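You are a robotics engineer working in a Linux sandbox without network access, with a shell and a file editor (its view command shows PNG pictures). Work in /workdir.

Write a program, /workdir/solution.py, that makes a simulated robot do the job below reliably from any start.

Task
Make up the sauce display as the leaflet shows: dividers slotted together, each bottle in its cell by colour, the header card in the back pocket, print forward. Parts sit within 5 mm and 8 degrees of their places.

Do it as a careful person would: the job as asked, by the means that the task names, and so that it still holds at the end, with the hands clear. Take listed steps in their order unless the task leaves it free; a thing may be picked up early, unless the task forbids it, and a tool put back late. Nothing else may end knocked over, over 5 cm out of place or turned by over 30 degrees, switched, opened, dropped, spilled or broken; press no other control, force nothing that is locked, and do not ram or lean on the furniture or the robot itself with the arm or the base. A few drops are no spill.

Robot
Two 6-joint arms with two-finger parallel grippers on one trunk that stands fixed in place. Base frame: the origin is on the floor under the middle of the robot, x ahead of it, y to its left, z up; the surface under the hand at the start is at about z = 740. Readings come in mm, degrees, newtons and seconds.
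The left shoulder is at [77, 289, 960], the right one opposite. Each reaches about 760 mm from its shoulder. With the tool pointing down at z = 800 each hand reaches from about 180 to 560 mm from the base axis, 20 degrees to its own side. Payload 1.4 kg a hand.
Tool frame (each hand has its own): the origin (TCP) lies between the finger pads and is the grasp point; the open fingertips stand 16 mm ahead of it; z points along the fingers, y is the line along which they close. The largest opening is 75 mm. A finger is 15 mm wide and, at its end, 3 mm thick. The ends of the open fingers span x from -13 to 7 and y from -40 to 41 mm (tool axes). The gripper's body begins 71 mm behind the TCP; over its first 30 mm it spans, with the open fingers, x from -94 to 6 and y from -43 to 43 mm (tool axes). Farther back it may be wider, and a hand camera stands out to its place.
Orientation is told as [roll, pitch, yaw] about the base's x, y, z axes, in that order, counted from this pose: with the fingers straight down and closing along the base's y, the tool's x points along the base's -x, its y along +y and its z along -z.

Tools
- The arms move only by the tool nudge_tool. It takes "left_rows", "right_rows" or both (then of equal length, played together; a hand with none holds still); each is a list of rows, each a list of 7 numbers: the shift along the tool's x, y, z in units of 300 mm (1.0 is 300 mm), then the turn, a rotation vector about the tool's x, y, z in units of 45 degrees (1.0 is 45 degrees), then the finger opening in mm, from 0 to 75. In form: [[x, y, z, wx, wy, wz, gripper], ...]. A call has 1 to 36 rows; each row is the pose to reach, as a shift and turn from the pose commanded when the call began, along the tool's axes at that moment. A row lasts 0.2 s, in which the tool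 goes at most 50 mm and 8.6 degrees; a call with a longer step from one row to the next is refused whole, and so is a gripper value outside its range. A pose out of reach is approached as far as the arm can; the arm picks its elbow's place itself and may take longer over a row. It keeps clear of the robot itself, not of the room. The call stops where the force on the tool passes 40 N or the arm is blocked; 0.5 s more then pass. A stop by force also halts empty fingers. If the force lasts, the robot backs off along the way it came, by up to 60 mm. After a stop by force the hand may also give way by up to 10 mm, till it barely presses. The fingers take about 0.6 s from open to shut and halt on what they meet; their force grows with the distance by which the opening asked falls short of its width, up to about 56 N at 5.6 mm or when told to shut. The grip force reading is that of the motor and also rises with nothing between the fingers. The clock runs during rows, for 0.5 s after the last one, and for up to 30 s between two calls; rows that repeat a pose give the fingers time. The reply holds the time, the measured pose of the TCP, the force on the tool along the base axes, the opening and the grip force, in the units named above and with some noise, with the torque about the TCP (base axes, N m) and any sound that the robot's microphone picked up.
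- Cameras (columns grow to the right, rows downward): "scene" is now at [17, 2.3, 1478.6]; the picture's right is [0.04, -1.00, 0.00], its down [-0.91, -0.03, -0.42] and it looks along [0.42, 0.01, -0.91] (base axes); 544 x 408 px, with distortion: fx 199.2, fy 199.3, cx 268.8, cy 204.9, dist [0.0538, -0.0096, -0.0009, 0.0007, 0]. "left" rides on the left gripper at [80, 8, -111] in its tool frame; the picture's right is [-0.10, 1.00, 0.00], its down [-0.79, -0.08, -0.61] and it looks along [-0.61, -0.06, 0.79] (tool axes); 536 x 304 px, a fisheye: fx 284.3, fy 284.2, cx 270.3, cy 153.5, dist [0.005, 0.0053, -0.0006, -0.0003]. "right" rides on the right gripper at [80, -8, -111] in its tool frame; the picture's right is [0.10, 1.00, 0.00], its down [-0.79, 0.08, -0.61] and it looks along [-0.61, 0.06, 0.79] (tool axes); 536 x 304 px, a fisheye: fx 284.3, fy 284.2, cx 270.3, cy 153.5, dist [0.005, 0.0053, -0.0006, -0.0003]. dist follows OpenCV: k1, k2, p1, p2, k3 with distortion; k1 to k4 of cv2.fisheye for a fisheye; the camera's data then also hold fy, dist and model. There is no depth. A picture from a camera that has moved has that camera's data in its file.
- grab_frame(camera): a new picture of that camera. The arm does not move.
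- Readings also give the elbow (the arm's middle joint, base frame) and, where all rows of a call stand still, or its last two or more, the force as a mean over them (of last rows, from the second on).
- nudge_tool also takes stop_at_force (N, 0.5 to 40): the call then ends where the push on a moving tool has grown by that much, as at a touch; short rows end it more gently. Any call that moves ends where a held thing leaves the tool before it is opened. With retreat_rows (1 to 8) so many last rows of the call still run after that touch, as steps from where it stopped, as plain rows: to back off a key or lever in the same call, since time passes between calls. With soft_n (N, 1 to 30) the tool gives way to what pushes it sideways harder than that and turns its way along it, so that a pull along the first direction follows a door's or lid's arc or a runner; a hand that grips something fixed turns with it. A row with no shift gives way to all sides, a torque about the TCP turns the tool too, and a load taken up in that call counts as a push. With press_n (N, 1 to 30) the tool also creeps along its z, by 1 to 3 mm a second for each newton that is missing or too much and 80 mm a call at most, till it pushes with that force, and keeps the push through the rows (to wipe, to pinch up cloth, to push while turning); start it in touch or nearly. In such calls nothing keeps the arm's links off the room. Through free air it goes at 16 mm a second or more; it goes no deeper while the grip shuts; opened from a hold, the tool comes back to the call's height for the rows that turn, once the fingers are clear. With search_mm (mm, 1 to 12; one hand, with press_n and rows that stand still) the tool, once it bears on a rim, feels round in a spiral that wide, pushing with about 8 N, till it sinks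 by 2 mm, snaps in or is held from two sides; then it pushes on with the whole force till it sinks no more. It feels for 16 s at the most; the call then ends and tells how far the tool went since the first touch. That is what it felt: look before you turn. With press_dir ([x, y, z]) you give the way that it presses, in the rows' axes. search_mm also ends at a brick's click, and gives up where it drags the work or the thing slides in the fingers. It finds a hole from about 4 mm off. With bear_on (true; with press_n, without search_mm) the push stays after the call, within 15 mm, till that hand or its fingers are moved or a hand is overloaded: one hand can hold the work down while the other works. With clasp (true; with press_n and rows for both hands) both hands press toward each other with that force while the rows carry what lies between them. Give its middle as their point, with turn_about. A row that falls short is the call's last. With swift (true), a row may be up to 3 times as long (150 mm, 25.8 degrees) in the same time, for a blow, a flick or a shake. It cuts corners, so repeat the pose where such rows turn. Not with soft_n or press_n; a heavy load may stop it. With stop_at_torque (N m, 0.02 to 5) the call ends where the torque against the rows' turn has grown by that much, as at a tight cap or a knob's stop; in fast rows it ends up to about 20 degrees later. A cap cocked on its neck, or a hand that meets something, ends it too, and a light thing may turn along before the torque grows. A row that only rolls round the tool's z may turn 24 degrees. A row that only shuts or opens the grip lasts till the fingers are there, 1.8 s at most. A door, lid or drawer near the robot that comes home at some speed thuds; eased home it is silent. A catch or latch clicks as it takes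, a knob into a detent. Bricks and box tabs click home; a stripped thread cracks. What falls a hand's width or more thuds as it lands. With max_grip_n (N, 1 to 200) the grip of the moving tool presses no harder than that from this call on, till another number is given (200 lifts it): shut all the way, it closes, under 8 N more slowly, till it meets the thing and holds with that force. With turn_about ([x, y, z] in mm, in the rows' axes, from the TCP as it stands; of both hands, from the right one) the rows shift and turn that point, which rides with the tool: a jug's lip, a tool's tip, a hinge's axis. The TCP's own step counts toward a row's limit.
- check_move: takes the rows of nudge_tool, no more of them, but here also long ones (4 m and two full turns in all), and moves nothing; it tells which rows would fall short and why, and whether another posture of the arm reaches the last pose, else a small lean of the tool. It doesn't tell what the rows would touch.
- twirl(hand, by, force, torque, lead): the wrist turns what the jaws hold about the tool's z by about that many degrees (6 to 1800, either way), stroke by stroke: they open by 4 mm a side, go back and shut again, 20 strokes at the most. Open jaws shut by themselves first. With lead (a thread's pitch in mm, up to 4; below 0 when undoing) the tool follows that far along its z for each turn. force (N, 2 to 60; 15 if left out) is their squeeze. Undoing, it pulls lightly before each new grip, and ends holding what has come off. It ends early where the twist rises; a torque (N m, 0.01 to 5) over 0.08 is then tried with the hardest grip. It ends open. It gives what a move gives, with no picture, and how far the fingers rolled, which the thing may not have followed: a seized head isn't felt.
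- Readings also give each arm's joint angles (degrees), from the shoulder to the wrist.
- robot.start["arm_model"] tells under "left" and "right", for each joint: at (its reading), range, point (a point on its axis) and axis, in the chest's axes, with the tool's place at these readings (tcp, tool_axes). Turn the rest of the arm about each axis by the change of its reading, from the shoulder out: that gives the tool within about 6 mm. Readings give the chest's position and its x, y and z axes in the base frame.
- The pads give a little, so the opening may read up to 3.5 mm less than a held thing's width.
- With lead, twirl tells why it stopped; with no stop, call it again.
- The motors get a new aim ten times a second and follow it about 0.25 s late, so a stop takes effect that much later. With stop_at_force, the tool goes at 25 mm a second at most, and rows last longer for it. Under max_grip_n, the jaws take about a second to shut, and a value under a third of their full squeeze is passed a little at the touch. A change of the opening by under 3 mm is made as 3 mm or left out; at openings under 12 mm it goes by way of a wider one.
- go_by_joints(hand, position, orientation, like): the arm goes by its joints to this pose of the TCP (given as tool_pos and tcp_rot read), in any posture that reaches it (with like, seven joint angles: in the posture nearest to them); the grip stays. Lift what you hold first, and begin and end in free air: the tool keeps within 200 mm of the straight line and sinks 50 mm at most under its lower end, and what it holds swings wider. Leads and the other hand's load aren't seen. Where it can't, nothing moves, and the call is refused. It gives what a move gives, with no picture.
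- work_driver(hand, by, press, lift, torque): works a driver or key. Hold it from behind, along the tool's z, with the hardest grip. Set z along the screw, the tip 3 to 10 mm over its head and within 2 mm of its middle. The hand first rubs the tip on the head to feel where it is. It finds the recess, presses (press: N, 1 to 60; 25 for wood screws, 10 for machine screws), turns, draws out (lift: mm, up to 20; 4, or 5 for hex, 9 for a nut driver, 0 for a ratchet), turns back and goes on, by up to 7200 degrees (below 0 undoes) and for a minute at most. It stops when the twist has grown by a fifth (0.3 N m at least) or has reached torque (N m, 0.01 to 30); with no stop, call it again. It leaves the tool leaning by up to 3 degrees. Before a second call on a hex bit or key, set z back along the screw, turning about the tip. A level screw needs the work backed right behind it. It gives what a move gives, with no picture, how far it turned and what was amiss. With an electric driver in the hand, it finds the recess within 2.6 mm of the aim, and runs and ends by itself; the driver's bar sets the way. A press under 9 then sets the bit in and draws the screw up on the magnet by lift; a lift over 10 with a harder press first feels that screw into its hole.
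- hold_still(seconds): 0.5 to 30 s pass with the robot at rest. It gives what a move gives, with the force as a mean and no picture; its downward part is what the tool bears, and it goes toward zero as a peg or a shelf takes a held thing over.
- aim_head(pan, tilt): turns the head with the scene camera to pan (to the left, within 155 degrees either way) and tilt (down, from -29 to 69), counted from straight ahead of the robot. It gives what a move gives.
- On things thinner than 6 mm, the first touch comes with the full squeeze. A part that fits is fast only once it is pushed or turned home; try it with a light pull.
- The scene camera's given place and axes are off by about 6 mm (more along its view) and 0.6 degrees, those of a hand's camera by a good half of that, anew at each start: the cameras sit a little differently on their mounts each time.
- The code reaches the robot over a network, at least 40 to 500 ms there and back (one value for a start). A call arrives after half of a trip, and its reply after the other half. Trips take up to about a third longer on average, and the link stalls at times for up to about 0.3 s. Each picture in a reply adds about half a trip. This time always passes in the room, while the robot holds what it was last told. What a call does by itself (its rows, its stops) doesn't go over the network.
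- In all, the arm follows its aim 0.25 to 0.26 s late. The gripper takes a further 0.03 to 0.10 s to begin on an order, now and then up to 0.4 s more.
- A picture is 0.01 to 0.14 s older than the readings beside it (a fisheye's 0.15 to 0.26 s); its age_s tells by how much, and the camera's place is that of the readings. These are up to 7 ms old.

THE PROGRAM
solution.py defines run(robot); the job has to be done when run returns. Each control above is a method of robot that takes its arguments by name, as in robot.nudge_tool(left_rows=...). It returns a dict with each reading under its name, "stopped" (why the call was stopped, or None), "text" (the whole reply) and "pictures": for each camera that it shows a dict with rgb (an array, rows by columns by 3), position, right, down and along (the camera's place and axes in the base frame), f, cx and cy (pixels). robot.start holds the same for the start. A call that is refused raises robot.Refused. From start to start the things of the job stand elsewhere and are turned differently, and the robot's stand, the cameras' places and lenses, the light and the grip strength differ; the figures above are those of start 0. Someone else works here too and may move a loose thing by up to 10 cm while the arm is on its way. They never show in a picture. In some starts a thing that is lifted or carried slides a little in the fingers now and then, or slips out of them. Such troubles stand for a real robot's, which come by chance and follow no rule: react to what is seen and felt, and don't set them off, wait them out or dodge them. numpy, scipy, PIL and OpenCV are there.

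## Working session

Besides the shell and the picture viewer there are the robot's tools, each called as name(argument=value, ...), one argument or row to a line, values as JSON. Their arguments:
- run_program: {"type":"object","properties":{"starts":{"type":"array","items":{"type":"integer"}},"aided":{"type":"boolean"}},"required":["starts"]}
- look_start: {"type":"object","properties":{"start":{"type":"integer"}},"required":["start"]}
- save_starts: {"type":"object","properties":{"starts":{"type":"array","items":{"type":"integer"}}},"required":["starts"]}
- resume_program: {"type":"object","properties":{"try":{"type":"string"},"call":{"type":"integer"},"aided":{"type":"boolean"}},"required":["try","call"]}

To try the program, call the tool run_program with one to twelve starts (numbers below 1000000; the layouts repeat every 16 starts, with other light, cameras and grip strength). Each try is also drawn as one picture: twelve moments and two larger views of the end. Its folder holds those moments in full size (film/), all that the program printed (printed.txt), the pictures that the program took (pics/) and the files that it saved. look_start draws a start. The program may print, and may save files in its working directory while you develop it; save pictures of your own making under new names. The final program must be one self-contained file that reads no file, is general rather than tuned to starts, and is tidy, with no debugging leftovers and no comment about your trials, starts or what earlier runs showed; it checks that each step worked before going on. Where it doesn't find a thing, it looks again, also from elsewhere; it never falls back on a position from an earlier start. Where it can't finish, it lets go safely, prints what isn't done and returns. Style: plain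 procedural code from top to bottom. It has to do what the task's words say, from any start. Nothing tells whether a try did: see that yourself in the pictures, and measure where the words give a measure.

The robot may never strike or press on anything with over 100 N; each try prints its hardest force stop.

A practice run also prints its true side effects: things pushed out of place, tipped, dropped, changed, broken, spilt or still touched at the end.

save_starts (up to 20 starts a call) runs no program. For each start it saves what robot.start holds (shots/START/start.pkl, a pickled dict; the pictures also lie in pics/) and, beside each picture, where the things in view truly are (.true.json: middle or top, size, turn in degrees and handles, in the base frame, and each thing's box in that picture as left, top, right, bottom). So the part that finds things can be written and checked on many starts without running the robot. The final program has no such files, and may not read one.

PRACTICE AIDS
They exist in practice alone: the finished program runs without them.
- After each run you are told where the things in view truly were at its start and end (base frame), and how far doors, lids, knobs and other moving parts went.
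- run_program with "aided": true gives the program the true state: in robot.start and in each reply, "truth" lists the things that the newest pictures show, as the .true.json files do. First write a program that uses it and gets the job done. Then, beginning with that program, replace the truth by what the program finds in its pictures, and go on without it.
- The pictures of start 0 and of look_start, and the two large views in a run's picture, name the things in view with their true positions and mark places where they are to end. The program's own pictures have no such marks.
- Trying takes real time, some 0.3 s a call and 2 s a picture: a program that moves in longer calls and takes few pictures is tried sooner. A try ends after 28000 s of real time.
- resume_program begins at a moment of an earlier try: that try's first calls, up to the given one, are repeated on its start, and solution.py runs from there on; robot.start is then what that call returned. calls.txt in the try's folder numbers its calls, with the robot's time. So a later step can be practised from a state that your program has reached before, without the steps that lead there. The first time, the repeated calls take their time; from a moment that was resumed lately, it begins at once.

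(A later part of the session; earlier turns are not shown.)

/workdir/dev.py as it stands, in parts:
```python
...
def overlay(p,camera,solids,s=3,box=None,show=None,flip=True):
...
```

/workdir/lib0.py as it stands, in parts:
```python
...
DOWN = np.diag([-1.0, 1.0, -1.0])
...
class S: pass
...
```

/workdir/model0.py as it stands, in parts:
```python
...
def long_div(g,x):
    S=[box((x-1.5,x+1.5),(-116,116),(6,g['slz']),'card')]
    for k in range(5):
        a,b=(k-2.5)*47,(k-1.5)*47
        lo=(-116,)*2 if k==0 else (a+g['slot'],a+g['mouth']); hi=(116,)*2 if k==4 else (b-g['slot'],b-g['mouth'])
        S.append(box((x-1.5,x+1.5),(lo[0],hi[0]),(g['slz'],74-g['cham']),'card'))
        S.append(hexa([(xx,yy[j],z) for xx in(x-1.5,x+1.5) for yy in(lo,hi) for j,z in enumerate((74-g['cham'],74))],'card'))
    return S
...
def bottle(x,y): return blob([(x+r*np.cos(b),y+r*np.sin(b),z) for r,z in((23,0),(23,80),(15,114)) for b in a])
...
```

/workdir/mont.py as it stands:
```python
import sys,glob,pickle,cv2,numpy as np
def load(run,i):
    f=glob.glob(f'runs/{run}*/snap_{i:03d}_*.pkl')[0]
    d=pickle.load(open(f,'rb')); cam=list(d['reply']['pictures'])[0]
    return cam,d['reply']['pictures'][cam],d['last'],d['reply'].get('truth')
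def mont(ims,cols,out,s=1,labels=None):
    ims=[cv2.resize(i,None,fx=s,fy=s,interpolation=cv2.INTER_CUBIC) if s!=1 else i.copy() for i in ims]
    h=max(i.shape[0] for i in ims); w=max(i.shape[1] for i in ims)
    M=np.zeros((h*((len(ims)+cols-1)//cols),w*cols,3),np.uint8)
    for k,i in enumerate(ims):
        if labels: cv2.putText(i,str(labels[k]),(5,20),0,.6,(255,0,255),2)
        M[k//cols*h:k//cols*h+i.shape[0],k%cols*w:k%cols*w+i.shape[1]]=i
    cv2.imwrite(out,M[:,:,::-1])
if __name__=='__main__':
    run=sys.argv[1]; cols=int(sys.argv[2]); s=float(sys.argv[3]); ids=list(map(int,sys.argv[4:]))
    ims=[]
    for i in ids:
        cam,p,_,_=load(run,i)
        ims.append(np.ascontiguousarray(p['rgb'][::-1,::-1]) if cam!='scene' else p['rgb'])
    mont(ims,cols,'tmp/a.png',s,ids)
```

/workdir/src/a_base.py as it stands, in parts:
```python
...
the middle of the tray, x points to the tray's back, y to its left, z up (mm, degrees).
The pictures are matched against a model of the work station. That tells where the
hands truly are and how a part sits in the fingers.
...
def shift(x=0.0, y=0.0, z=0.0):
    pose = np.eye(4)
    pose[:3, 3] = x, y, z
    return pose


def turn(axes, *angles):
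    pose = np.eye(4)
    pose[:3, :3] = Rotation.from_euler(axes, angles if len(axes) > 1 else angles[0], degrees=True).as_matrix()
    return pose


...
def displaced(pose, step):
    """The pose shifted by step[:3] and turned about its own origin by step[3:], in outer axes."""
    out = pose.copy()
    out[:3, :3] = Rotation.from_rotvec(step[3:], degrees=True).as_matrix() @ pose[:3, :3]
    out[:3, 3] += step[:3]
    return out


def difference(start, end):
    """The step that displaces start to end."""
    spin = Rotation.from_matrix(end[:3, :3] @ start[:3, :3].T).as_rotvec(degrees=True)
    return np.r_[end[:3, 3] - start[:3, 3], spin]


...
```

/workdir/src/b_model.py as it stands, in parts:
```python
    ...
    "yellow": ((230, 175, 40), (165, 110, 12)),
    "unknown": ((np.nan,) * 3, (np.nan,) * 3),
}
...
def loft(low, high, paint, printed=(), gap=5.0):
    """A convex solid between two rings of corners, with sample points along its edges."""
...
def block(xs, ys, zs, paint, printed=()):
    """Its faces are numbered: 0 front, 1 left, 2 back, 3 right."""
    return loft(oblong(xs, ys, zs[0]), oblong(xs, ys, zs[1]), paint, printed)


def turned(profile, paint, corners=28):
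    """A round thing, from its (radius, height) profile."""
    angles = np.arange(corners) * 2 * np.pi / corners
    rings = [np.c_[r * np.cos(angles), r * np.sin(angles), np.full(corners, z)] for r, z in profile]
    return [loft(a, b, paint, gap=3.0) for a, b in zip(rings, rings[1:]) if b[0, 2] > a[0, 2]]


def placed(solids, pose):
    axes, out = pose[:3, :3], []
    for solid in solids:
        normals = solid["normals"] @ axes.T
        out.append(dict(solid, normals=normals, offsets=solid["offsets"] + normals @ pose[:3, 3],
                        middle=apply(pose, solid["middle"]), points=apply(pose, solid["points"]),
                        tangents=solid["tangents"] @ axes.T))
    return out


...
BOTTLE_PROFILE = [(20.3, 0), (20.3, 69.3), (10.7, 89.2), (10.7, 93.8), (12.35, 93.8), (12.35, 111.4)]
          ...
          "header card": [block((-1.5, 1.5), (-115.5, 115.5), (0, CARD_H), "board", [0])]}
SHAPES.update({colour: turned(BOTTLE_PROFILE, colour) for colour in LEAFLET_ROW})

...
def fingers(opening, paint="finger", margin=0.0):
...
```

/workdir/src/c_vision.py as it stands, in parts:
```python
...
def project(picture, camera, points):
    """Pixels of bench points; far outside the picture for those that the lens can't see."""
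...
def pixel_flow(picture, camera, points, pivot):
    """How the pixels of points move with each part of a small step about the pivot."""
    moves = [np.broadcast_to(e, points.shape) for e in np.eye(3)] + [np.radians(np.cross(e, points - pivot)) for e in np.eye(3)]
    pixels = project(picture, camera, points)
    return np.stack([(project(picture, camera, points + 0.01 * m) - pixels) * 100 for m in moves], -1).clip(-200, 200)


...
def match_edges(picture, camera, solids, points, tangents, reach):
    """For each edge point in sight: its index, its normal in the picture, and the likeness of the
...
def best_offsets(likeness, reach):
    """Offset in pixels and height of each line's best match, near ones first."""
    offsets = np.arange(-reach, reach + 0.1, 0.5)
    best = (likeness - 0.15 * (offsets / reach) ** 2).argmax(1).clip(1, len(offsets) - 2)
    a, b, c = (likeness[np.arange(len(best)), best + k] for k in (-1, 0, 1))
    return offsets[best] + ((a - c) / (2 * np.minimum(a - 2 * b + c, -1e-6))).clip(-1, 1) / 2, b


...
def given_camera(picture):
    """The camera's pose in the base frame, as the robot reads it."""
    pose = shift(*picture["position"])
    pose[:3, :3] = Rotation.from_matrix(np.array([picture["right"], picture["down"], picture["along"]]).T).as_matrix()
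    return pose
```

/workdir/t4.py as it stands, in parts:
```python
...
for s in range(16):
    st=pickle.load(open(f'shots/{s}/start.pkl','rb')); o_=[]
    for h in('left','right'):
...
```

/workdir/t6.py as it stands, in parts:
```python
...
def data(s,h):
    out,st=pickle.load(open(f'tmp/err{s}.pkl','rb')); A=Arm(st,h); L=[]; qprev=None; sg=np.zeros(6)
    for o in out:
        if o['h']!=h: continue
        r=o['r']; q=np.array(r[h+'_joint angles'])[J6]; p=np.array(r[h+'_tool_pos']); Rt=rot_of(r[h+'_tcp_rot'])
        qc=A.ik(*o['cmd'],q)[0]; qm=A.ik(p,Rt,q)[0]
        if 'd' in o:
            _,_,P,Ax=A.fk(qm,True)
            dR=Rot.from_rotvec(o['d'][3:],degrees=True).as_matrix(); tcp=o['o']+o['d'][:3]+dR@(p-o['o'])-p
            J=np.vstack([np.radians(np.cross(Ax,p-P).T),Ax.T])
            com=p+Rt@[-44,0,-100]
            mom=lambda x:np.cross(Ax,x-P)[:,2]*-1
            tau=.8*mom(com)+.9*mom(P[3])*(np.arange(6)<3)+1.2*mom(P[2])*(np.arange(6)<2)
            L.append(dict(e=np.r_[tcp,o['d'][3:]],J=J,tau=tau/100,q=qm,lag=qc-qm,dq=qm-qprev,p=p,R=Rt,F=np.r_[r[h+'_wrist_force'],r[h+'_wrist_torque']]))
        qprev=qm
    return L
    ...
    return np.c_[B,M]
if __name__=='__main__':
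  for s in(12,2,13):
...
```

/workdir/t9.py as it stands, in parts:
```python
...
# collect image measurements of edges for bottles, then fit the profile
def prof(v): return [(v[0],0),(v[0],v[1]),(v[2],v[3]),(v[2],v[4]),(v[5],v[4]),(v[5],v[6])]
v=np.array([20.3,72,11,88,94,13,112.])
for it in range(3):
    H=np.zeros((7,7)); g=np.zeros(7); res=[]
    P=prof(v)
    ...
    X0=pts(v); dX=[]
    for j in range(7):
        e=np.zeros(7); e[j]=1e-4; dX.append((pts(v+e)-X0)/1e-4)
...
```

View /workdir/tmp/a.png

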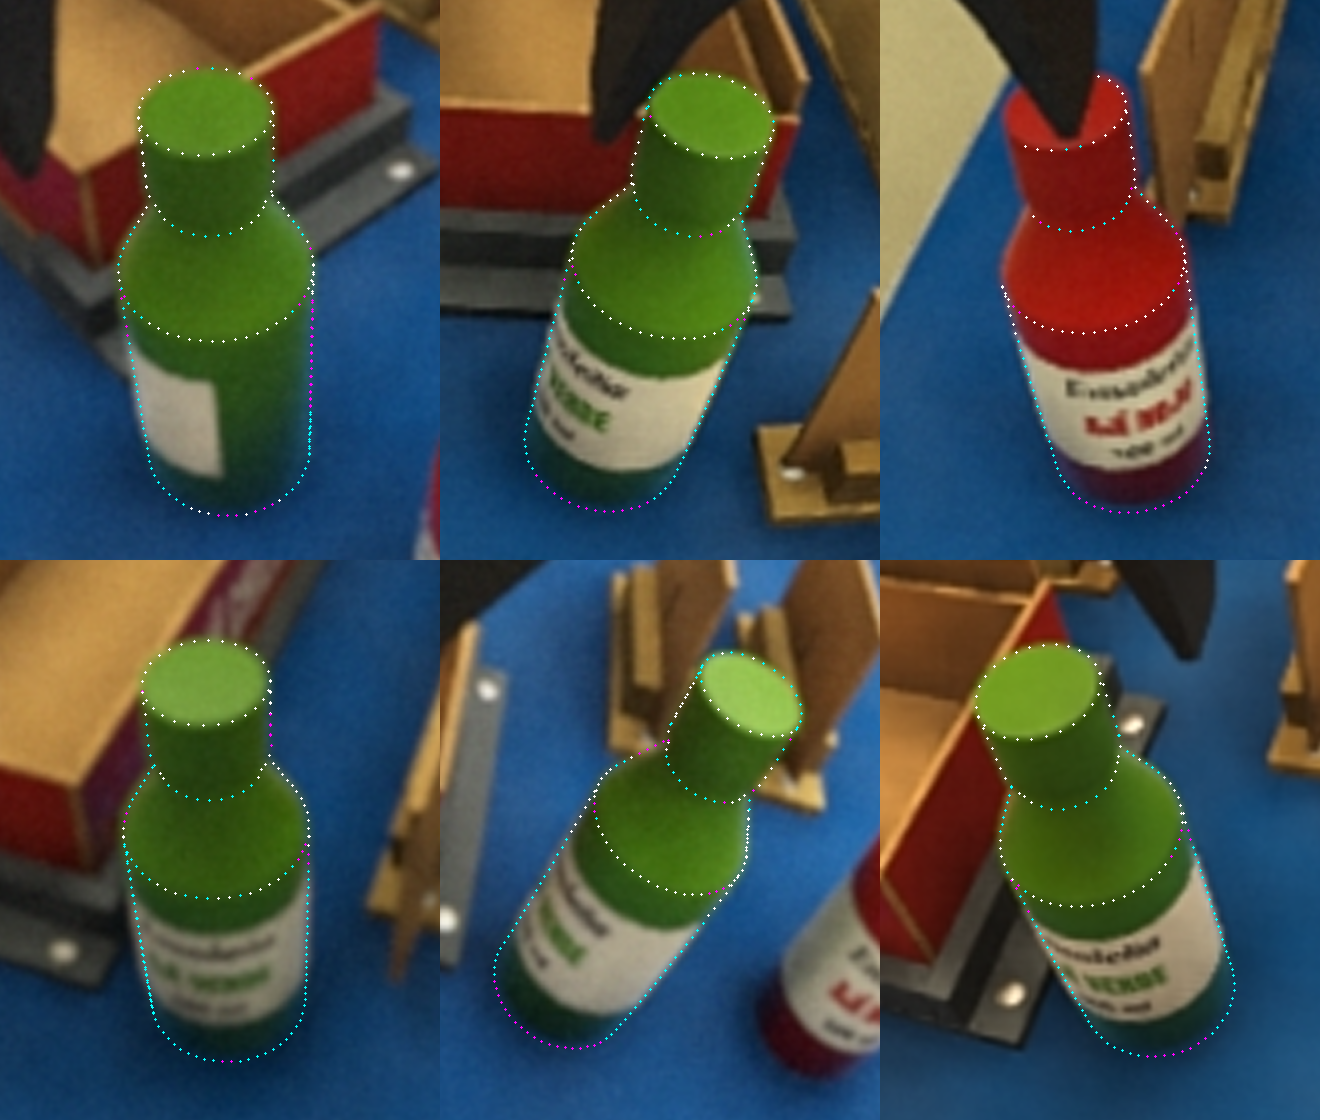

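```bash
cd /workdir && python3 - <<'EOF'
s=open('src/b_model.py').read()
s=s.replace('''    "unknown":''','''    "label": ((175, 170, 150), (175, 170, 150)),
    "unknown":''')
old=s[s.index('def turned('):s.index('def placed(')]
s=s.replace(old,'''def bottle(colour, corners=28):
    """A bottle that stands on z = 0."""
    angles = np.arange(corners) * 2 * np.pi / corners
    rings = [np.c_[r * np.cos(angles), r * np.sin(angles), np.full(corners, z)] for r, z in BOTTLE_PROFILE]
    return [loft(rings[i], rings[i + 1], "label" if i == 1 else colour, gap=3.0) for i in (0, 1, 2, 3, 4, 6)]


''')
import re
s=re.sub(r'BOTTLE_PROFILE = .*','BOTTLE_PROFILE = [(20.4, 0), (20.4, 13), (20.4, 56), (20.4, 69.3), (10.7, 89.2), (10.7, 93.8), (12.35, 93.8), (12.35, 111.4)]',s)
s=s.replace('turned(BOTTLE_PROFILE, colour)','bottle(colour)')
open('src/b_model.py','w').write(s)
s=open('t9.py').read()
s=s.replace("def prof(v): return [(v[0],0),(v[0],v[1]),","def turned(P,k):\n    global BOTTLE_PROFILE; BOTTLE_PROFILE=P; return bottle(k)\ndef prof(v): return [(v[0],0),(v[0],v[7]),(v[0],v[8]),(v[0],v[1]),")
s=s.replace("[20.3,72,11,88,94,13,112.]","[20.4,69.3,10.7,89.2,93.8,12.35,111.4,13,56]").replace('range(3)','range(5)').replace('7,7','9,9').replace('zeros(7)','zeros(9)').replace('range(7)','range(9)').replace('[0]*7','[0]*9').replace(':7',':9').replace('7:','9:').replace('eye(7)','eye(9)')
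open('t9.py','w').write(s)
EOF
python3 t9.py
```

```text
[ 20.4   69.3   10.7   89.2   93.8   12.35 111.4   13.    56.  ] [1. 1. 1. 1. 1. 1. 1. 1. 1.] 105 0.41822778088910184
[ 20.4   69.3   10.7   89.2   93.8   12.35 111.4   13.    56.  ] [1. 1. 1. 1. 1. 1. 1. 1. 1.] 105 0.41822778088910184
[ 20.4   69.3   10.7   89.2   93.8   12.35 111.4   13.    56.  ] [1. 1. 1. 1. 1. 1. 1. 1. 1.] 105 0.41822778088910184
[ 20.4   69.3   10.7   89.2   93.8   12.35 111.4   13.    56.  ] [1. 1. 1. 1. 1. 1. 1. 1. 1.] 105 0.41822778088910184
[ 20.4   69.3   10.7   89.2   93.8   12.35 111.4   13.    56.  ] [1. 1. 1. 1. 1. 1. 1. 1. 1.] 105 0.41822778088910184
```

```bash
cd /workdir && sed -i 's/    global BOTTLE_PROFILE; BOTTLE_PROFILE=P; return bottle(k)/    import dev; dev.BOTTLE_PROFILE=P; return bottle(k)/' t9.py && python3 t9.py
```

```text
[ 20.43  69.59  10.58  89.05  93.77  12.35 111.32  15.38  55.95] [0.02 0.09 0.09 0.19 0.27 0.02 0.07 0.41 0.09] 105 0.41822778088910184
[ 20.46  69.69  10.53  88.96  93.71  12.35 111.31  17.42  55.99] [0.02 0.09 0.09 0.19 0.26 0.02 0.07 0.22 0.09] 103 0.4317073839322624
[ 20.49  69.74  10.5   88.94  93.67  12.35 111.31  18.26  56.06] [0.02 0.09 0.09 0.2  0.25 0.02 0.07 0.13 0.09] 103 0.456380812803867
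[ 20.51  69.77  10.49  88.92  93.64  12.35 111.32  18.55  56.11] [0.02 0.09 0.09 0.2  0.25 0.02 0.07 0.12 0.09] 103 0.4693188290911908
[ 20.52  69.78  10.47  88.9   93.63  12.35 111.33  18.65  56.13] [0.02 0.09 0.09 0.2  0.25 0.02 0.07 0.12 0.09] 103 0.46824397652629546
```

```bash
cd /workdir && sed -i 's/^BOTTLE_PROFILE = .*/BOTTLE_PROFILE = [(20.5, 0), (20.5, 18.7), (20.5, 56.1), (20.5, 69.8), (10.5, 88.9), (10.5, 93.6), (12.35, 93.6), (12.35, 111.4)]/' src/b_model.py && cat > t12.py <<'EOF'
from dev import *
ims=[]
for i in (1,7,11):
    cam,p,last,_=load('005',i); print(cam,last[cam+'_finger_gap'])
    im=(np.clip(p['rgb'].astype(float)/140,0,1)**.7*255).astype(np.uint8)[::-1,::-1]
    ims.append(np.ascontiguousarray(im[:215]))
mont(ims,1,'tmp/a.png',2.2)
EOF
python3 t12.py
```

```text
left 74.9
left 29.9
left 0.0
```

View /workdir/tmp/a.png

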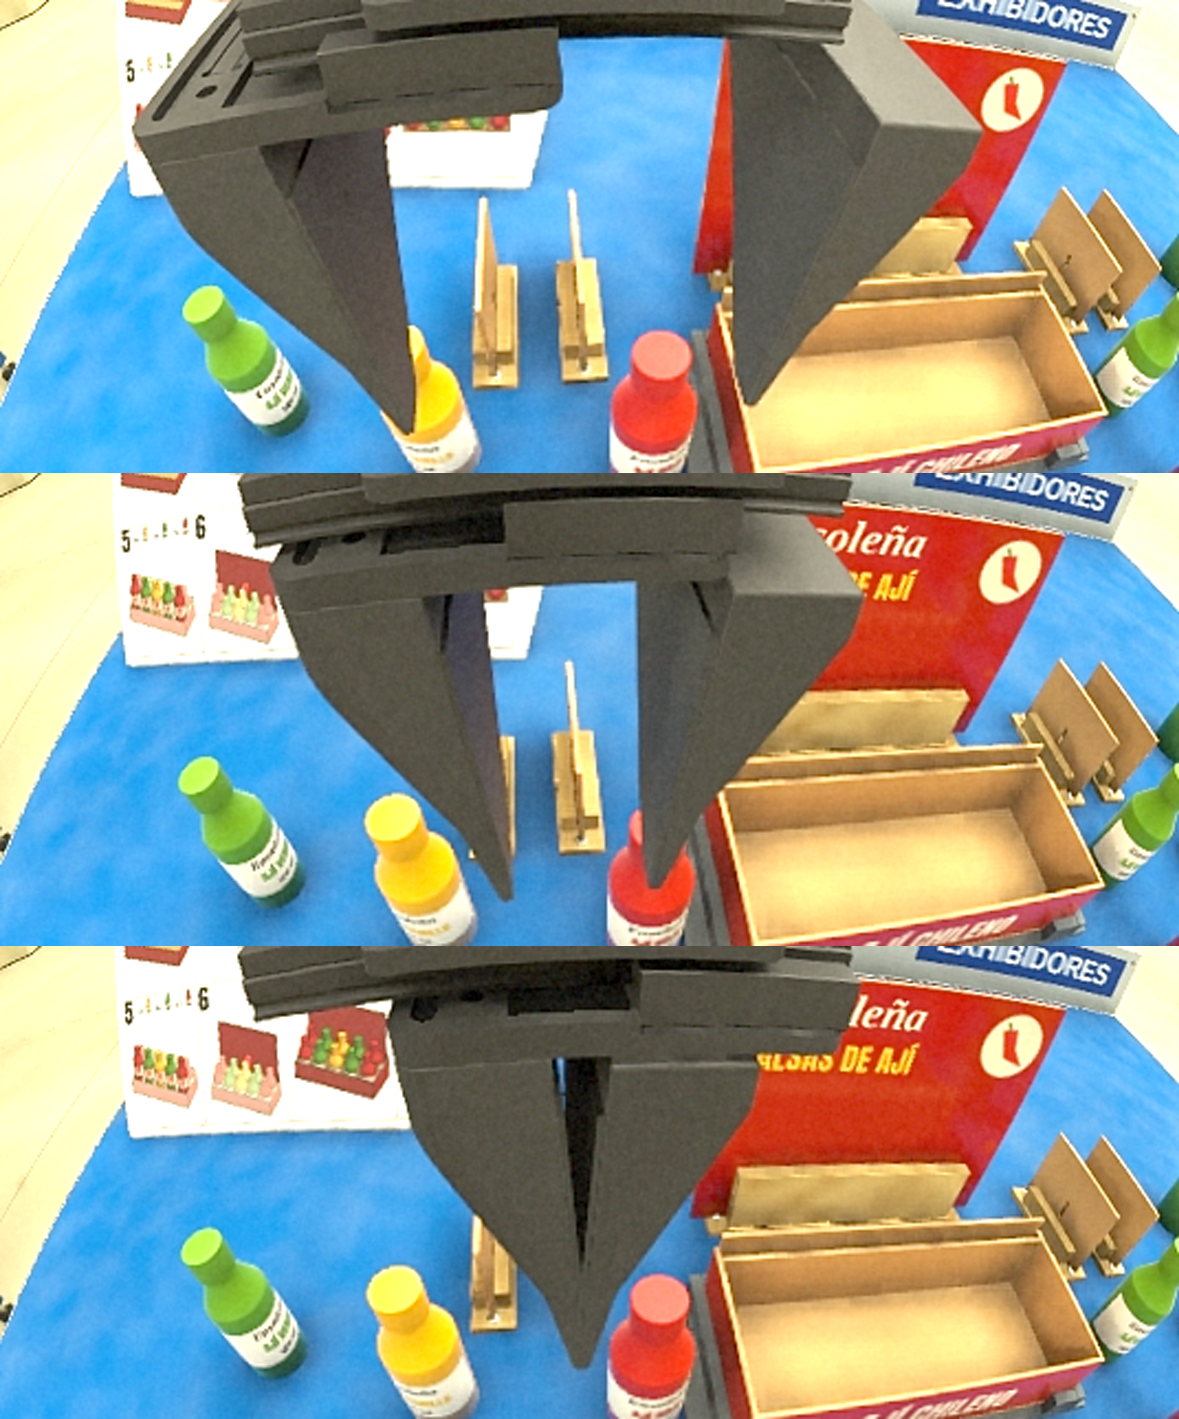

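```bash
cd /workdir && cat > t13.py <<'EOF'
from dev import *
import dev
def tool_of(r,h): return shift(*r[h+'_tool_pos'])@turn('xyz',*r[h+'_tcp_rot'])@DOWN
def nominal(h):
    s=SIDE[h]; m=shift(80,8*s,-111); m[:3,:3]=Rotation.from_matrix(np.array([[-.098*s,.995,0],[-.787,-.077*s,-.613],[-.61,-.06*s,.79]]).T).as_matrix(); return m
def grey(p): return dict(p,rgb=np.repeat(p['rgb'].max(2,keepdims=True),3,2).clip(0,130))
dev.PAINTS['grey']=((130,)*3,(130,)*3)
BACK=[block((-3000,3000),(-3000,3000),(150,160),'grey'),block((-210,-200),(-3000,3000),(-3000,3000),'grey')]
groups={}
for i in range(1,13):
    h,p,last,_=load('005',i); groups.setdefault((0,h),[]).append((grey(p),last[h+'_finger_gap']))
for s in range(16):
    st=pickle.load(open(f'shots/{s}/start.pkl','rb'))
    for h in SIDE:
        groups.setdefault((s,h),[]).append((grey(st['pictures'][h]),st[h+'_finger_gap']))
        if s<2: print(h,difference(nominal(h),inv(tool_of(st,h))@given_camera(st['pictures'][h])))
Z=[16,8,0,-8,-16,-26,-38,-50]
def table(v): return [(z,*r) for z,r in zip(Z,v.reshape(-1,4))]
def fing(v,o):
    dev.FINGER=table(v); return fingers(o)
if __name__=='__main__':
    v=np.array([[7,-8,0,2.5],[7,-13,0,4.5],[7,-18,0,6.5],[7,-25,0,9],[7,-33,0,13],[7,-43,0,18],[7,-55,0,24],[7,-68,0,27]],float).ravel()
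    M={k:np.zeros(6) for k in groups}
    ims=[]
    for k,j in (((0,'left'),0),((0,'left'),3),((0,'right'),0),((3,'left'),0)):
        p,o=groups[k][j]; f=fing(v,o); im=cv2.resize(p['rgb'],None,fx=2,fy=2)
        for u in project(p,nominal(k[1]),np.vstack([s['points'] for s in f])): cv2.circle(im,tuple(int(a*2) for a in u),1,(255,0,255),-1)
        ims.append(np.ascontiguousarray(im[::-1,::-1][:440,100:900]))
    mont(ims,2,'tmp/a.png')
EOF
python3 t13.py
```

```text
left [ 1.25  0.42  0.16 -0.02  0.09  0.07]
right [-0.8   0.02  0.47  0.04  0.05  0.03]
left [-0.45 -1.15  0.03 -0.    0.08  0.11]
right [1.08 0.45 0.03 0.04 0.01 0.1 ]
```

View /workdir/tmp/a.png

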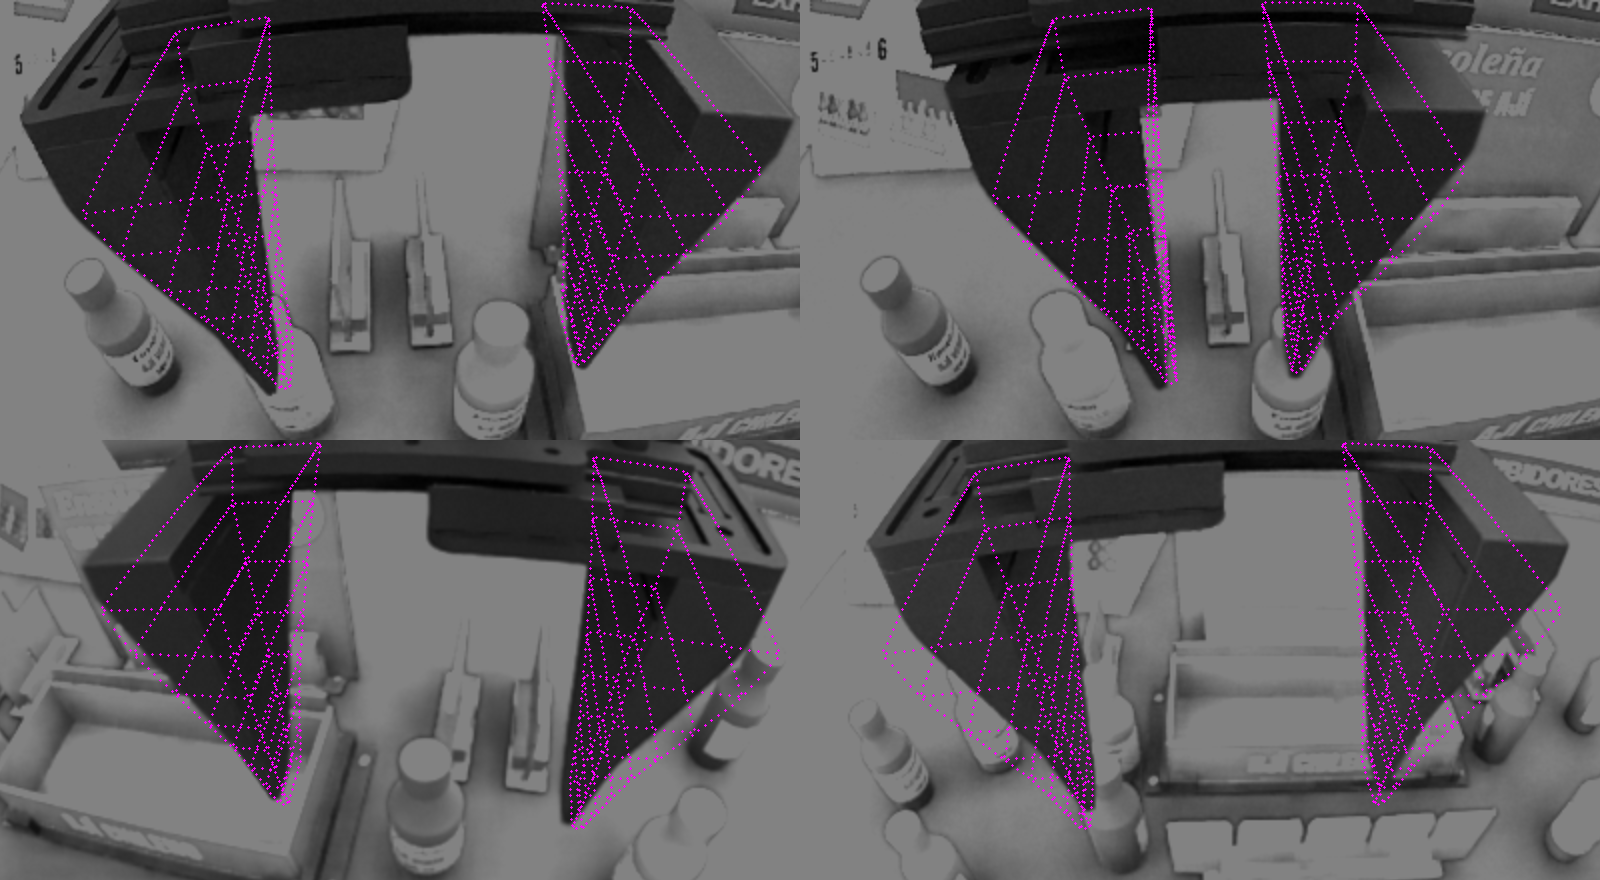

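```bash
cd /workdir && cat > t14.py <<'EOF'
from t13 import *
v0=np.array([[7,-8,0,2.5],[7,-13,0,4.5],[7,-18,0,6],[7,-25,0,8],[7,-33,0,12],[7,-43,0,16],[7,-55,0,21],[7,-68,0,25]],float).ravel(); v=v0.copy()
M={k:np.eye(4) for k in groups}; S={k:np.zeros(6) for k in groups}
sig=np.array([4,4,4,.4,.4,.4]); n=len(v)
pv=np.diag(1/np.tile([.3,6,1.,5],len(Z))**2); pv[1,1]=1/1.**2; pv[2,2]=1/.1**2
pts=lambda v,o:np.vstack([s['points'] for s in fing(v,o)])
for it,reach in enumerate((16,16,12,8,8,5,4,3,3,2,2,2)):
    H=pv.copy(); g=pv@(v0-v); keep={}; inl=[]
    for k,G in groups.items():
        cam=displaced(nominal(k[1]),S[k]); A=np.zeros((n+6,n+6)); b=np.zeros(n+6)
        for p,o in G:
            f=fing(v,o); X=pts(v,o); T=np.vstack([s['tangents'] for s in f])
            idx,ac,lk=match_edges(p,cam,f+BACK,X,T,reach)
            ok=(X[idx,2]>-49.5)&((X[idx,0]>3)|(X[idx,2]>-22)); idx,ac,lk=idx[ok],ac[ok],lk[ok]
            off,hh=best_offsets(lk,reach); Fn=np.einsum('na,nab->nb',ac,pixel_flow(p,cam,X[idx],cam[:3,3]))
            J=np.c_[np.stack([(Fn[:,:3]*(pts(v+e*1e-6,o)-X)[idx]*1e6).sum(1) for e in np.eye(n)],1) if it>1 else np.zeros((len(idx),n)),-Fn]
            sc=max(.6,reach/3); w=((hh-.6)*4).clip(0,1)/(1+(off/sc)**2)**2/(2*sc)**2
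            A+=J.T*w@J; b+=J.T*w@off; inl.append(((hh>.6)&(abs(off)<1)).mean())
        A[n:,n:]+=np.diag(1/sig**2); b[n:]-=S[k]/sig**2
        K=A[:n,n:]@inv(A[n:,n:]); H+=A[:n,:n]-K@A[n:,:n]; g+=b[:n]-K@b[n:]; keep[k]=(A,b)
    d=np.linalg.solve(H,g); v+=d
    for k,(A,b) in keep.items(): S[k]=S[k]+np.linalg.solve(A[n:,n:],b[n:]-A[n:,:n]@d)
    print(reach,np.mean(inl).round(2),np.min(inl).round(2))
print(np.c_[Z,v.reshape(-1,4)])
a=np.array([S[k] for k in S]); print(a.mean(0),a.std(0))
print('in camera axes',np.array([nominal(k[1])[:3,:3].T@S[k][:3] for k in S]).std(0))
for k in list(S)[:6]: print(k,S[k])
pickle.dump((v,S),open('tmp/fing.pkl','wb'))
ims=[]
for k,j in (((0,'left'),0),((0,'left'),5),((0,'right'),3),((3,'left'),0)):
    p,o=groups[k][j]; f=fing(v,o)
    ims.append(overlay(p,displaced(nominal(k[1]),S[k]),f+BACK,2,None,f)[:440,100:900])
mont(ims,2,'tmp/a.png')
EOF
time python3 t14.py
```

```text
left [ 1.25  0.42  0.16 -0.02  0.09  0.07]
right [-0.8   0.02  0.47  0.04  0.05  0.03]
left [-0.45 -1.15  0.03 -0.    0.08  0.11]
right [1.08 0.45 0.03 0.04 0.01 0.1 ]
16 0.12 0.0
16 0.37 0.03
12 0.5 0.06
8 0.82 0.08
8 0.88 0.03
5 0.9 0.01
4 0.93 0.03
3 0.93 0.03
3 0.93 0.03
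2 0.93 0.03
2 0.93 0.03
2 0.93 0.02
[[ 16.     6.79  -4.82   0.09   2.63]
 [  8.     6.98 -10.32  -0.08   4.  ]
 [  0.     6.96 -18.37   0.17   5.44]
 [ -8.     6.8  -25.96   0.78   6.85]
 [-16.     7.06 -33.53   1.36   9.28]
 [-26.     6.99 -41.37   1.7   13.61]
 [-38.     7.01 -55.     0.    18.59]
 [-50.     7.09 -68.    -0.02  23.38]]
[ 0.2  -0.01  1.76 -0.05  0.03  0.  ] [2.9  2.32 3.47 0.18 0.13 0.11]
in camera axes [2.24 2.03 4.08]
(0, 'left') [-5.95 -1.83  4.85  0.07  0.33 -0.23]
(0, 'right') [ 0.95 -1.93 -0.67  0.02  0.02  0.34]
(1, 'left') [-0.56 -0.19  7.3  -0.12  0.21  0.01]
(1, 'right') [-4.25  2.    3.88 -0.19 -0.05  0.05]
(2, 'left') [-3.54  0.43 -0.31 -0.07 -0.18  0.  ]
(2, 'right') [-3.02  1.59  3.18 -0.72  0.06  0.28]
real	0m38.106s
user	0m37.941s
sys	0m0.074s
```

View /workdir/tmp/a.png

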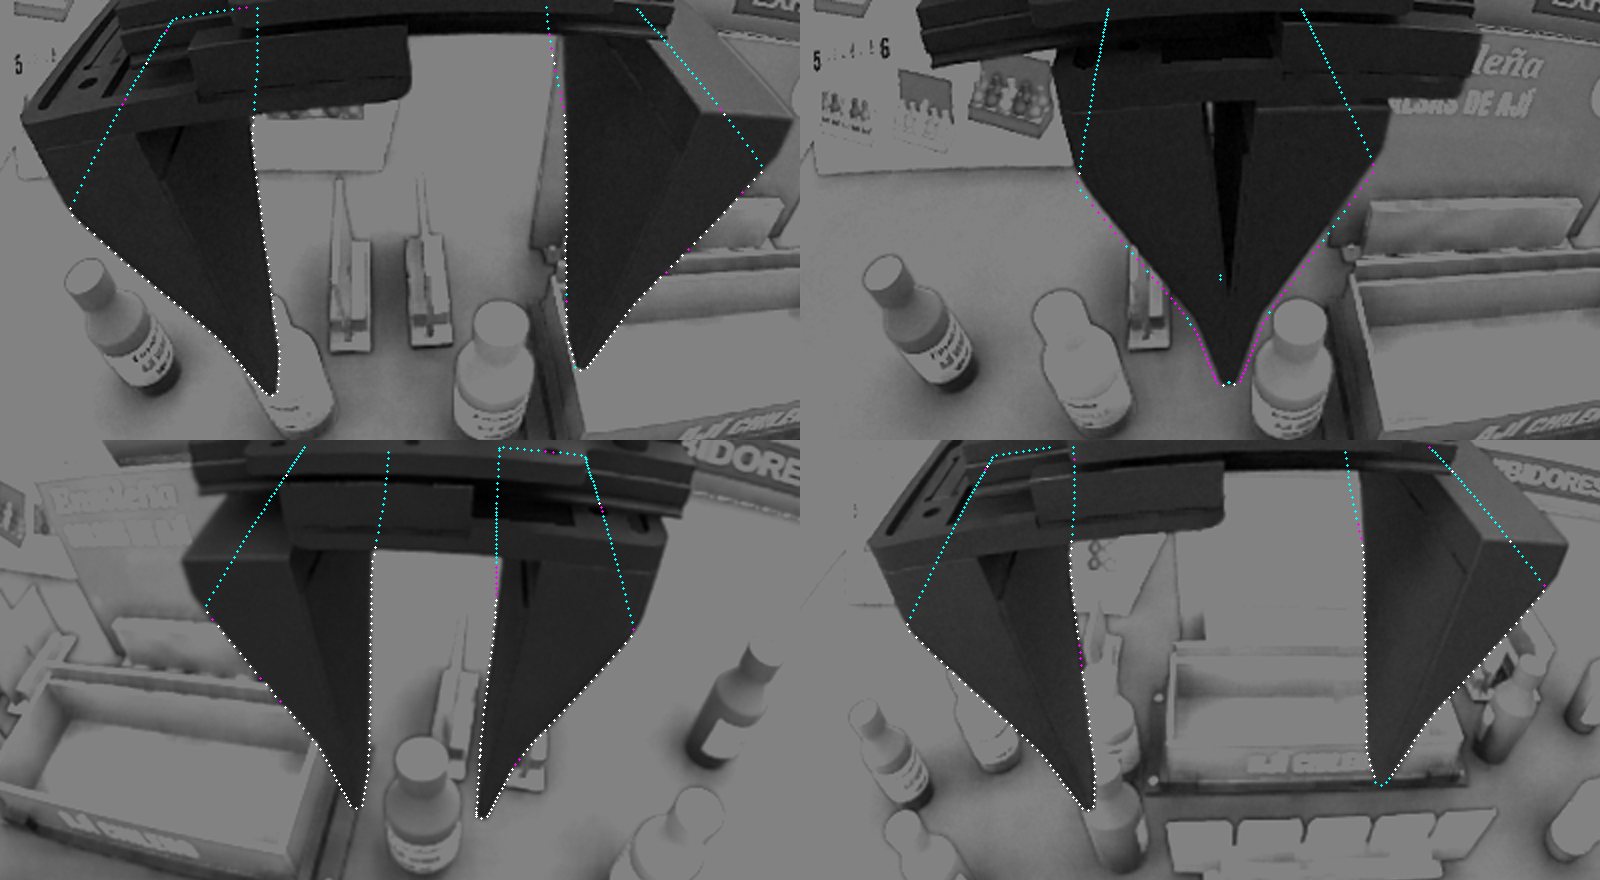

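```bash
cd /workdir
sed -i 's/^Z=\[16,8,0,-8,-16,-26,-38,-50\]/Z=[16,7,-11,-50]/' t13.py && sed -i 's/^v0=np.array(.*float).ravel()/v0=np.array([[7,-5,0,2.6],[7,-11,0,4.1],[7,-29,1,7.3],[7,-66,2,23.4]],float).ravel()/; s/for i in range(1,13)/for i in range(1,11)/' t14.py t13.py && python3 t14.py | tail -15 | head -8; python3 mont.py 005 3 1 13 14 15 16 17 18
```

```text
left [ 1.25  0.42  0.16 -0.02  0.09  0.07]
right [-0.8   0.02  0.47  0.04  0.05  0.03]
left [-0.45 -1.15  0.03 -0.    0.08  0.11]
right [1.08 0.45 0.03 0.04 0.01 0.1 ]
16 0.12 0.0
16 0.66 0.21Traceback (most recent call last):
  File "/workdir/t14.py", line 16, in <module>
    J=np.c_[np.stack([(Fn[:,:3]*(pts(v+e*1e-6,o)-X)[idx]*1e6).sum(1) for e in np.eye(n)],1) if it>1 else np.zeros((len(idx),n)),-Fn]
                                 ~~~~~~~~~~~~~~~^~
ValueError: operands could not be broadcast together with shapes (800,3) (804,3) 
```

View /workdir/tmp/a.png

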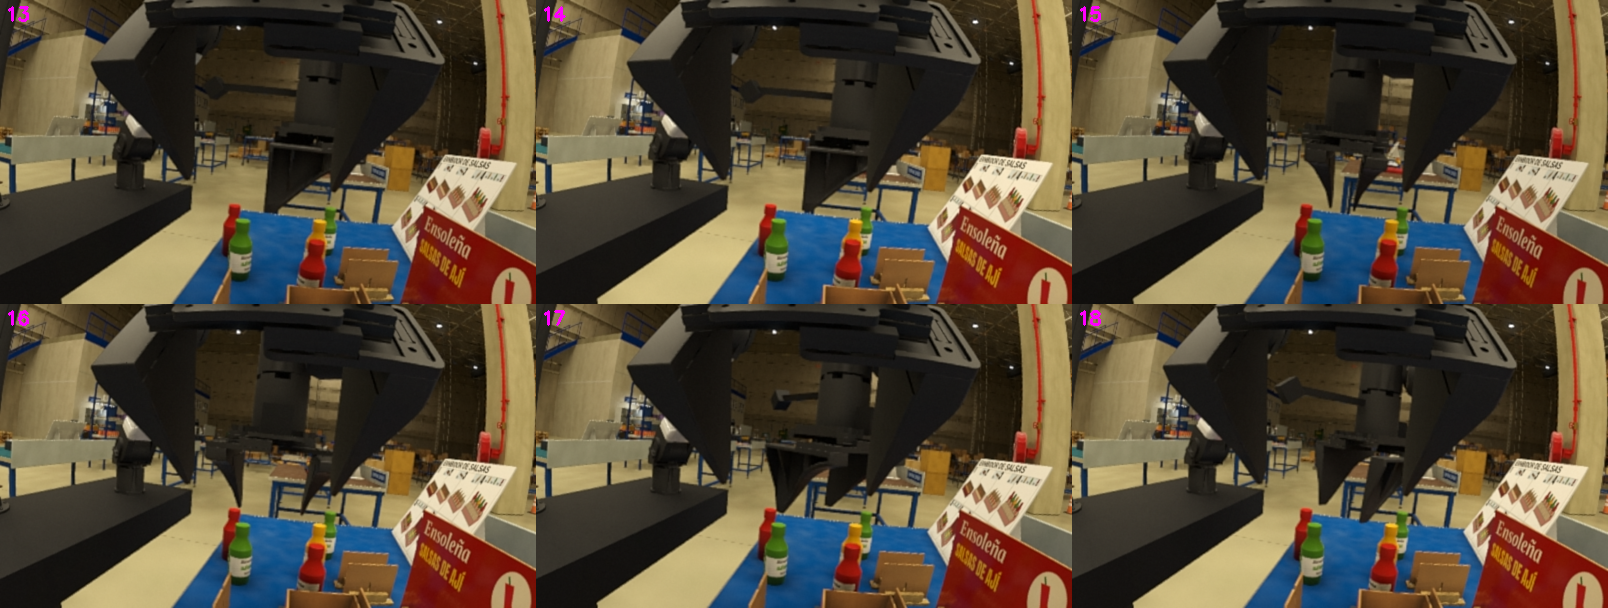

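```bash
cd /workdir && sed -i 's/\[7,-5,0,2.6\],\[7,-11,0,4.1\],\[7,-29,1,7.3\],\[7,-66,2,23.4\]/[7,-5.01,0,2.63],[7,-11.03,0,4.13],[7,-29.07,1,7.33],[7,-66.1,2,23.43]/' t14.py && python3 t14.py | tail -15 | head -9
```

```text
2 0.98 0.9
2 0.98 0.9
2 0.98 0.9
[[ 16.     6.81  -3.71   0.08   2.66]
 [  7.     6.94 -11.94  -0.06   4.23]
 [-11.     6.98 -29.17   1.04   7.42]
 [-50.     7.1  -61.91   3.19  23.47]]
[ 0.24 -0.01  1.72 -0.05  0.03  0.  ] [2.9  2.32 3.46 0.17 0.13 0.11]
in camera axes [2.24 2.02 4.08]
```

```bash
cd /workdir && cat > t15.py <<'EOF'
from dev import *
for s in range(16):
    st=pickle.load(open(f'shots/{s}/start.pkl','rb'))
    print(s,st['chest position'],st['head pan, tilt'],np.round(st['left_tool_pos']),np.round(st['left_tcp_rot']),np.round(st['right_tool_pos']),np.round(st['right_tcp_rot']),np.round(st['arm_model']['left']['point'][0]))
EOF
python3 t15.py; python3 t6.py | grep -A6 "+q" | head -30; df -h /workdir | tail -1; ls runs/006_start12 runs/006_start12/pics | head -20; head -5 runs/006_start12/calls.txt | cut -c1-200
```

```text
0 [-0.0, -0.2, 960.0] [2.0, 65.1] [318. 105. 974.] [-0. -0. -0.] [ 261. -461. 1026.] [-1. -0. -0.] [ 60. 300. -41.]
1 [-0.1, -0.1, 960.1] [5.4, 54.8] [ 292.  162. 1010.] [-0. -0. -0.] [ 290. -420.  971.] [-1. -0. -0.] [ 60. 300. -41.]
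2 [-0.1, -0.1, 960.0] [-3.3, 61.9] [250. 477. 973.] [ 1. -0.  0.] [ 275. -450.  972.] [-1.  0. -0.] [ 60. 300. -41.]
3 [0.2, 0.0, 959.7] [9.8, 55.2] [ 280.  182. 1025.] [ 0.  0. -0.] [ 318. -101.  974.] [ 0. -0.  0.] [ 60. 300. -41.]
4 [-0.1, -0.1, 959.8] [10.9, 49.4] [203. 519. 974.] [1. 0. 0.] [ 303. -392.  970.] [-0.  0. -0.] [ 60. 300. -41.]
5 [0.0, -0.3, 959.8] [10.7, 60.7] [313. 114. 974.] [-0.  0. -0.] [ 255. -478.  973.] [-1.  0. -0.] [ 60. 300. -41.]
6 [0.0, -0.0, 960.1] [4.1, 59.8] [262. 465. 998.] [ 1. -0.  0.] [ 262. -459. 1006.] [-1.  0. -0.] [ 60. 300. -41.]
7 [0.0, 0.1, 960.0] [-7.1, 51.7] [263. 461. 972.] [0. 0. 0.] [ 262. -465.  997.] [-1.  0. -0.] [ 60. 300. -41.]
8 [-0.3, 0.1, 959.9] [20.5, 58.1] [342. 335. 974.] [ 0. -0. -0.] [ 303. -391.  972.] [-0.  0. -0.] [ 60. 300. -41.]
9 [0.0, 0.1, 960.0] [-4.3, 54.7] [286. 426. 972.] [1. 0. 0.] [ 233. -498.  974.] [-1.  0. -0.] [ 60. 300. -41.]
10 [0.1, 0.1, 959.9] [10.3, 61.5] [ 281.  278. 1002.] [ 0. -0. -0.] [ 304. -387.  971.] [-1.  0. -0.] [ 60. 300. -41.]
11 [-0.1, 0.1, 960.2] [-4.8, 57.9] [269. 457. 973.] [ 1. -0.  0.] [ 365. -206.  974.] [0. 0. 0.] [ 60. 300. -41.]
12 [-0.0, -0.2, 960.0] [2.2, 57.1] [314. 110. 974.] [-0.  0. -0.] [ 296. -155.  974.] [ 0. -0.  0.] [ 60. 300. -41.]
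13 [-0.2, 0.2, 960.0] [1.2, 55.6] [261. 465. 972.] [1. 0. 0.] [ 308. -128.  998.] [0. 0. 0.] [ 60. 300. -41.]
14 [0.2, 0.0, 960.0] [-1.2, 57.3] [ 274.  446. 1014.] [ 1. -0.  0.] [ 360. -222.  974.] [0. 0. 0.] [ 60. 300. -41.]
15 [-0.0, 0.2, 960.2] [16.5, 56.1] [ 309.  245. 1006.] [-0. -0.  0.] [ 287. -420.  972.] [-0.  0. -0.] [ 60. 300. -41.]
12 left +q [0.36 0.46 0.55 0.17 0.09 0.15]
   base [ 2.74  1.09 -6.85] mount [-4.93  3.02  3.58 -0.3  -0.47 -0.07]
[[ 0.09 -0.75  1.73  1.26 -0.87  1.12]
 [ 0.    0.14 -0.87  1.7   1.27  0.2 ]
 [-0.61 -0.11 -0.11 -0.18 -0.09  0.04]
 [ 0.   -0.75  1.73  0.04 -0.33  4.09]
 [-0.27  0.61  0.49  0.34 -2.3  -0.06]]
--
12 right +q [0.37 0.5  0.34 0.13 0.06 0.08]
   base [ 8.86  0.71 -1.58] mount [ 0.09 -1.1  -2.57  0.21  0.25 -0.11]
[[ 0.14 -0.7  -0.31  1.07 -0.59 -3.05]
 [ 0.    0.12  0.3   0.03 -0.46  0.01]
 [-0.57 -0.04 -0.03 -0.07 -0.21  0.03]
 [ 0.   -0.7  -0.31  0.19  0.11  0.14]
 [ 0.05 -0.23 -0.03 -0.2   0.1  -0.06]]
--
2 left +q [0.26 0.51 0.46 0.08 0.04 0.1 ]
   base [ 1.79  0.06 -1.91] mount [-5.54  0.54 -3.27 -0.1  -0.33  0.13]
[[-0.61 -0.63  1.31  0.16 -1.68 -3.31]
 [ 0.    0.14 -0.46  1.28 -0.72  0.01]
 [-0.38 -0.03 -0.08 -0.11 -0.07 -0.13]
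 [ 0.   -0.63  1.31 -0.02  0.08  0.16]
 [-0.29 -0.5   0.    0.44 -0.26 -0.17]]
--
2 right +q [0.4  0.66 0.85 0.1  0.06 0.08]
   base [7.47 0.89 0.54] mount [-3.91  2.03  0.95 -0.72 -0.34 -0.04]
[[ 0.15 -1.12  0.86  1.42  0.39 -0.71]
 [ 0.    0.37 -0.38  0.73  0.39 -0.03]
 [-0.51 -0.   -0.04 -0.06 -0.26 -0.08]
 [ 0.   -1.12  0.86  0.2  -0.05 -0.67]
/dev/vda        252G  1.7G   80G   3% /
runs/006_start12:
calls.txt
film
film.png
log.pkl
pics
printed.txt
solution.py

runs/006_start12/pics:
000_left.json
000_left.png
000_right.json
000_right.png
000_scene.json
000_scene.png
005_left.json
005_left.png
007_left.json
007_left.png
1 2.8 s nudge_tool
2 5.3 s nudge_tool
3 7.7 s nudge_tool
4 7.8 s grab_frame
5 10.2 s nudge_tool
```

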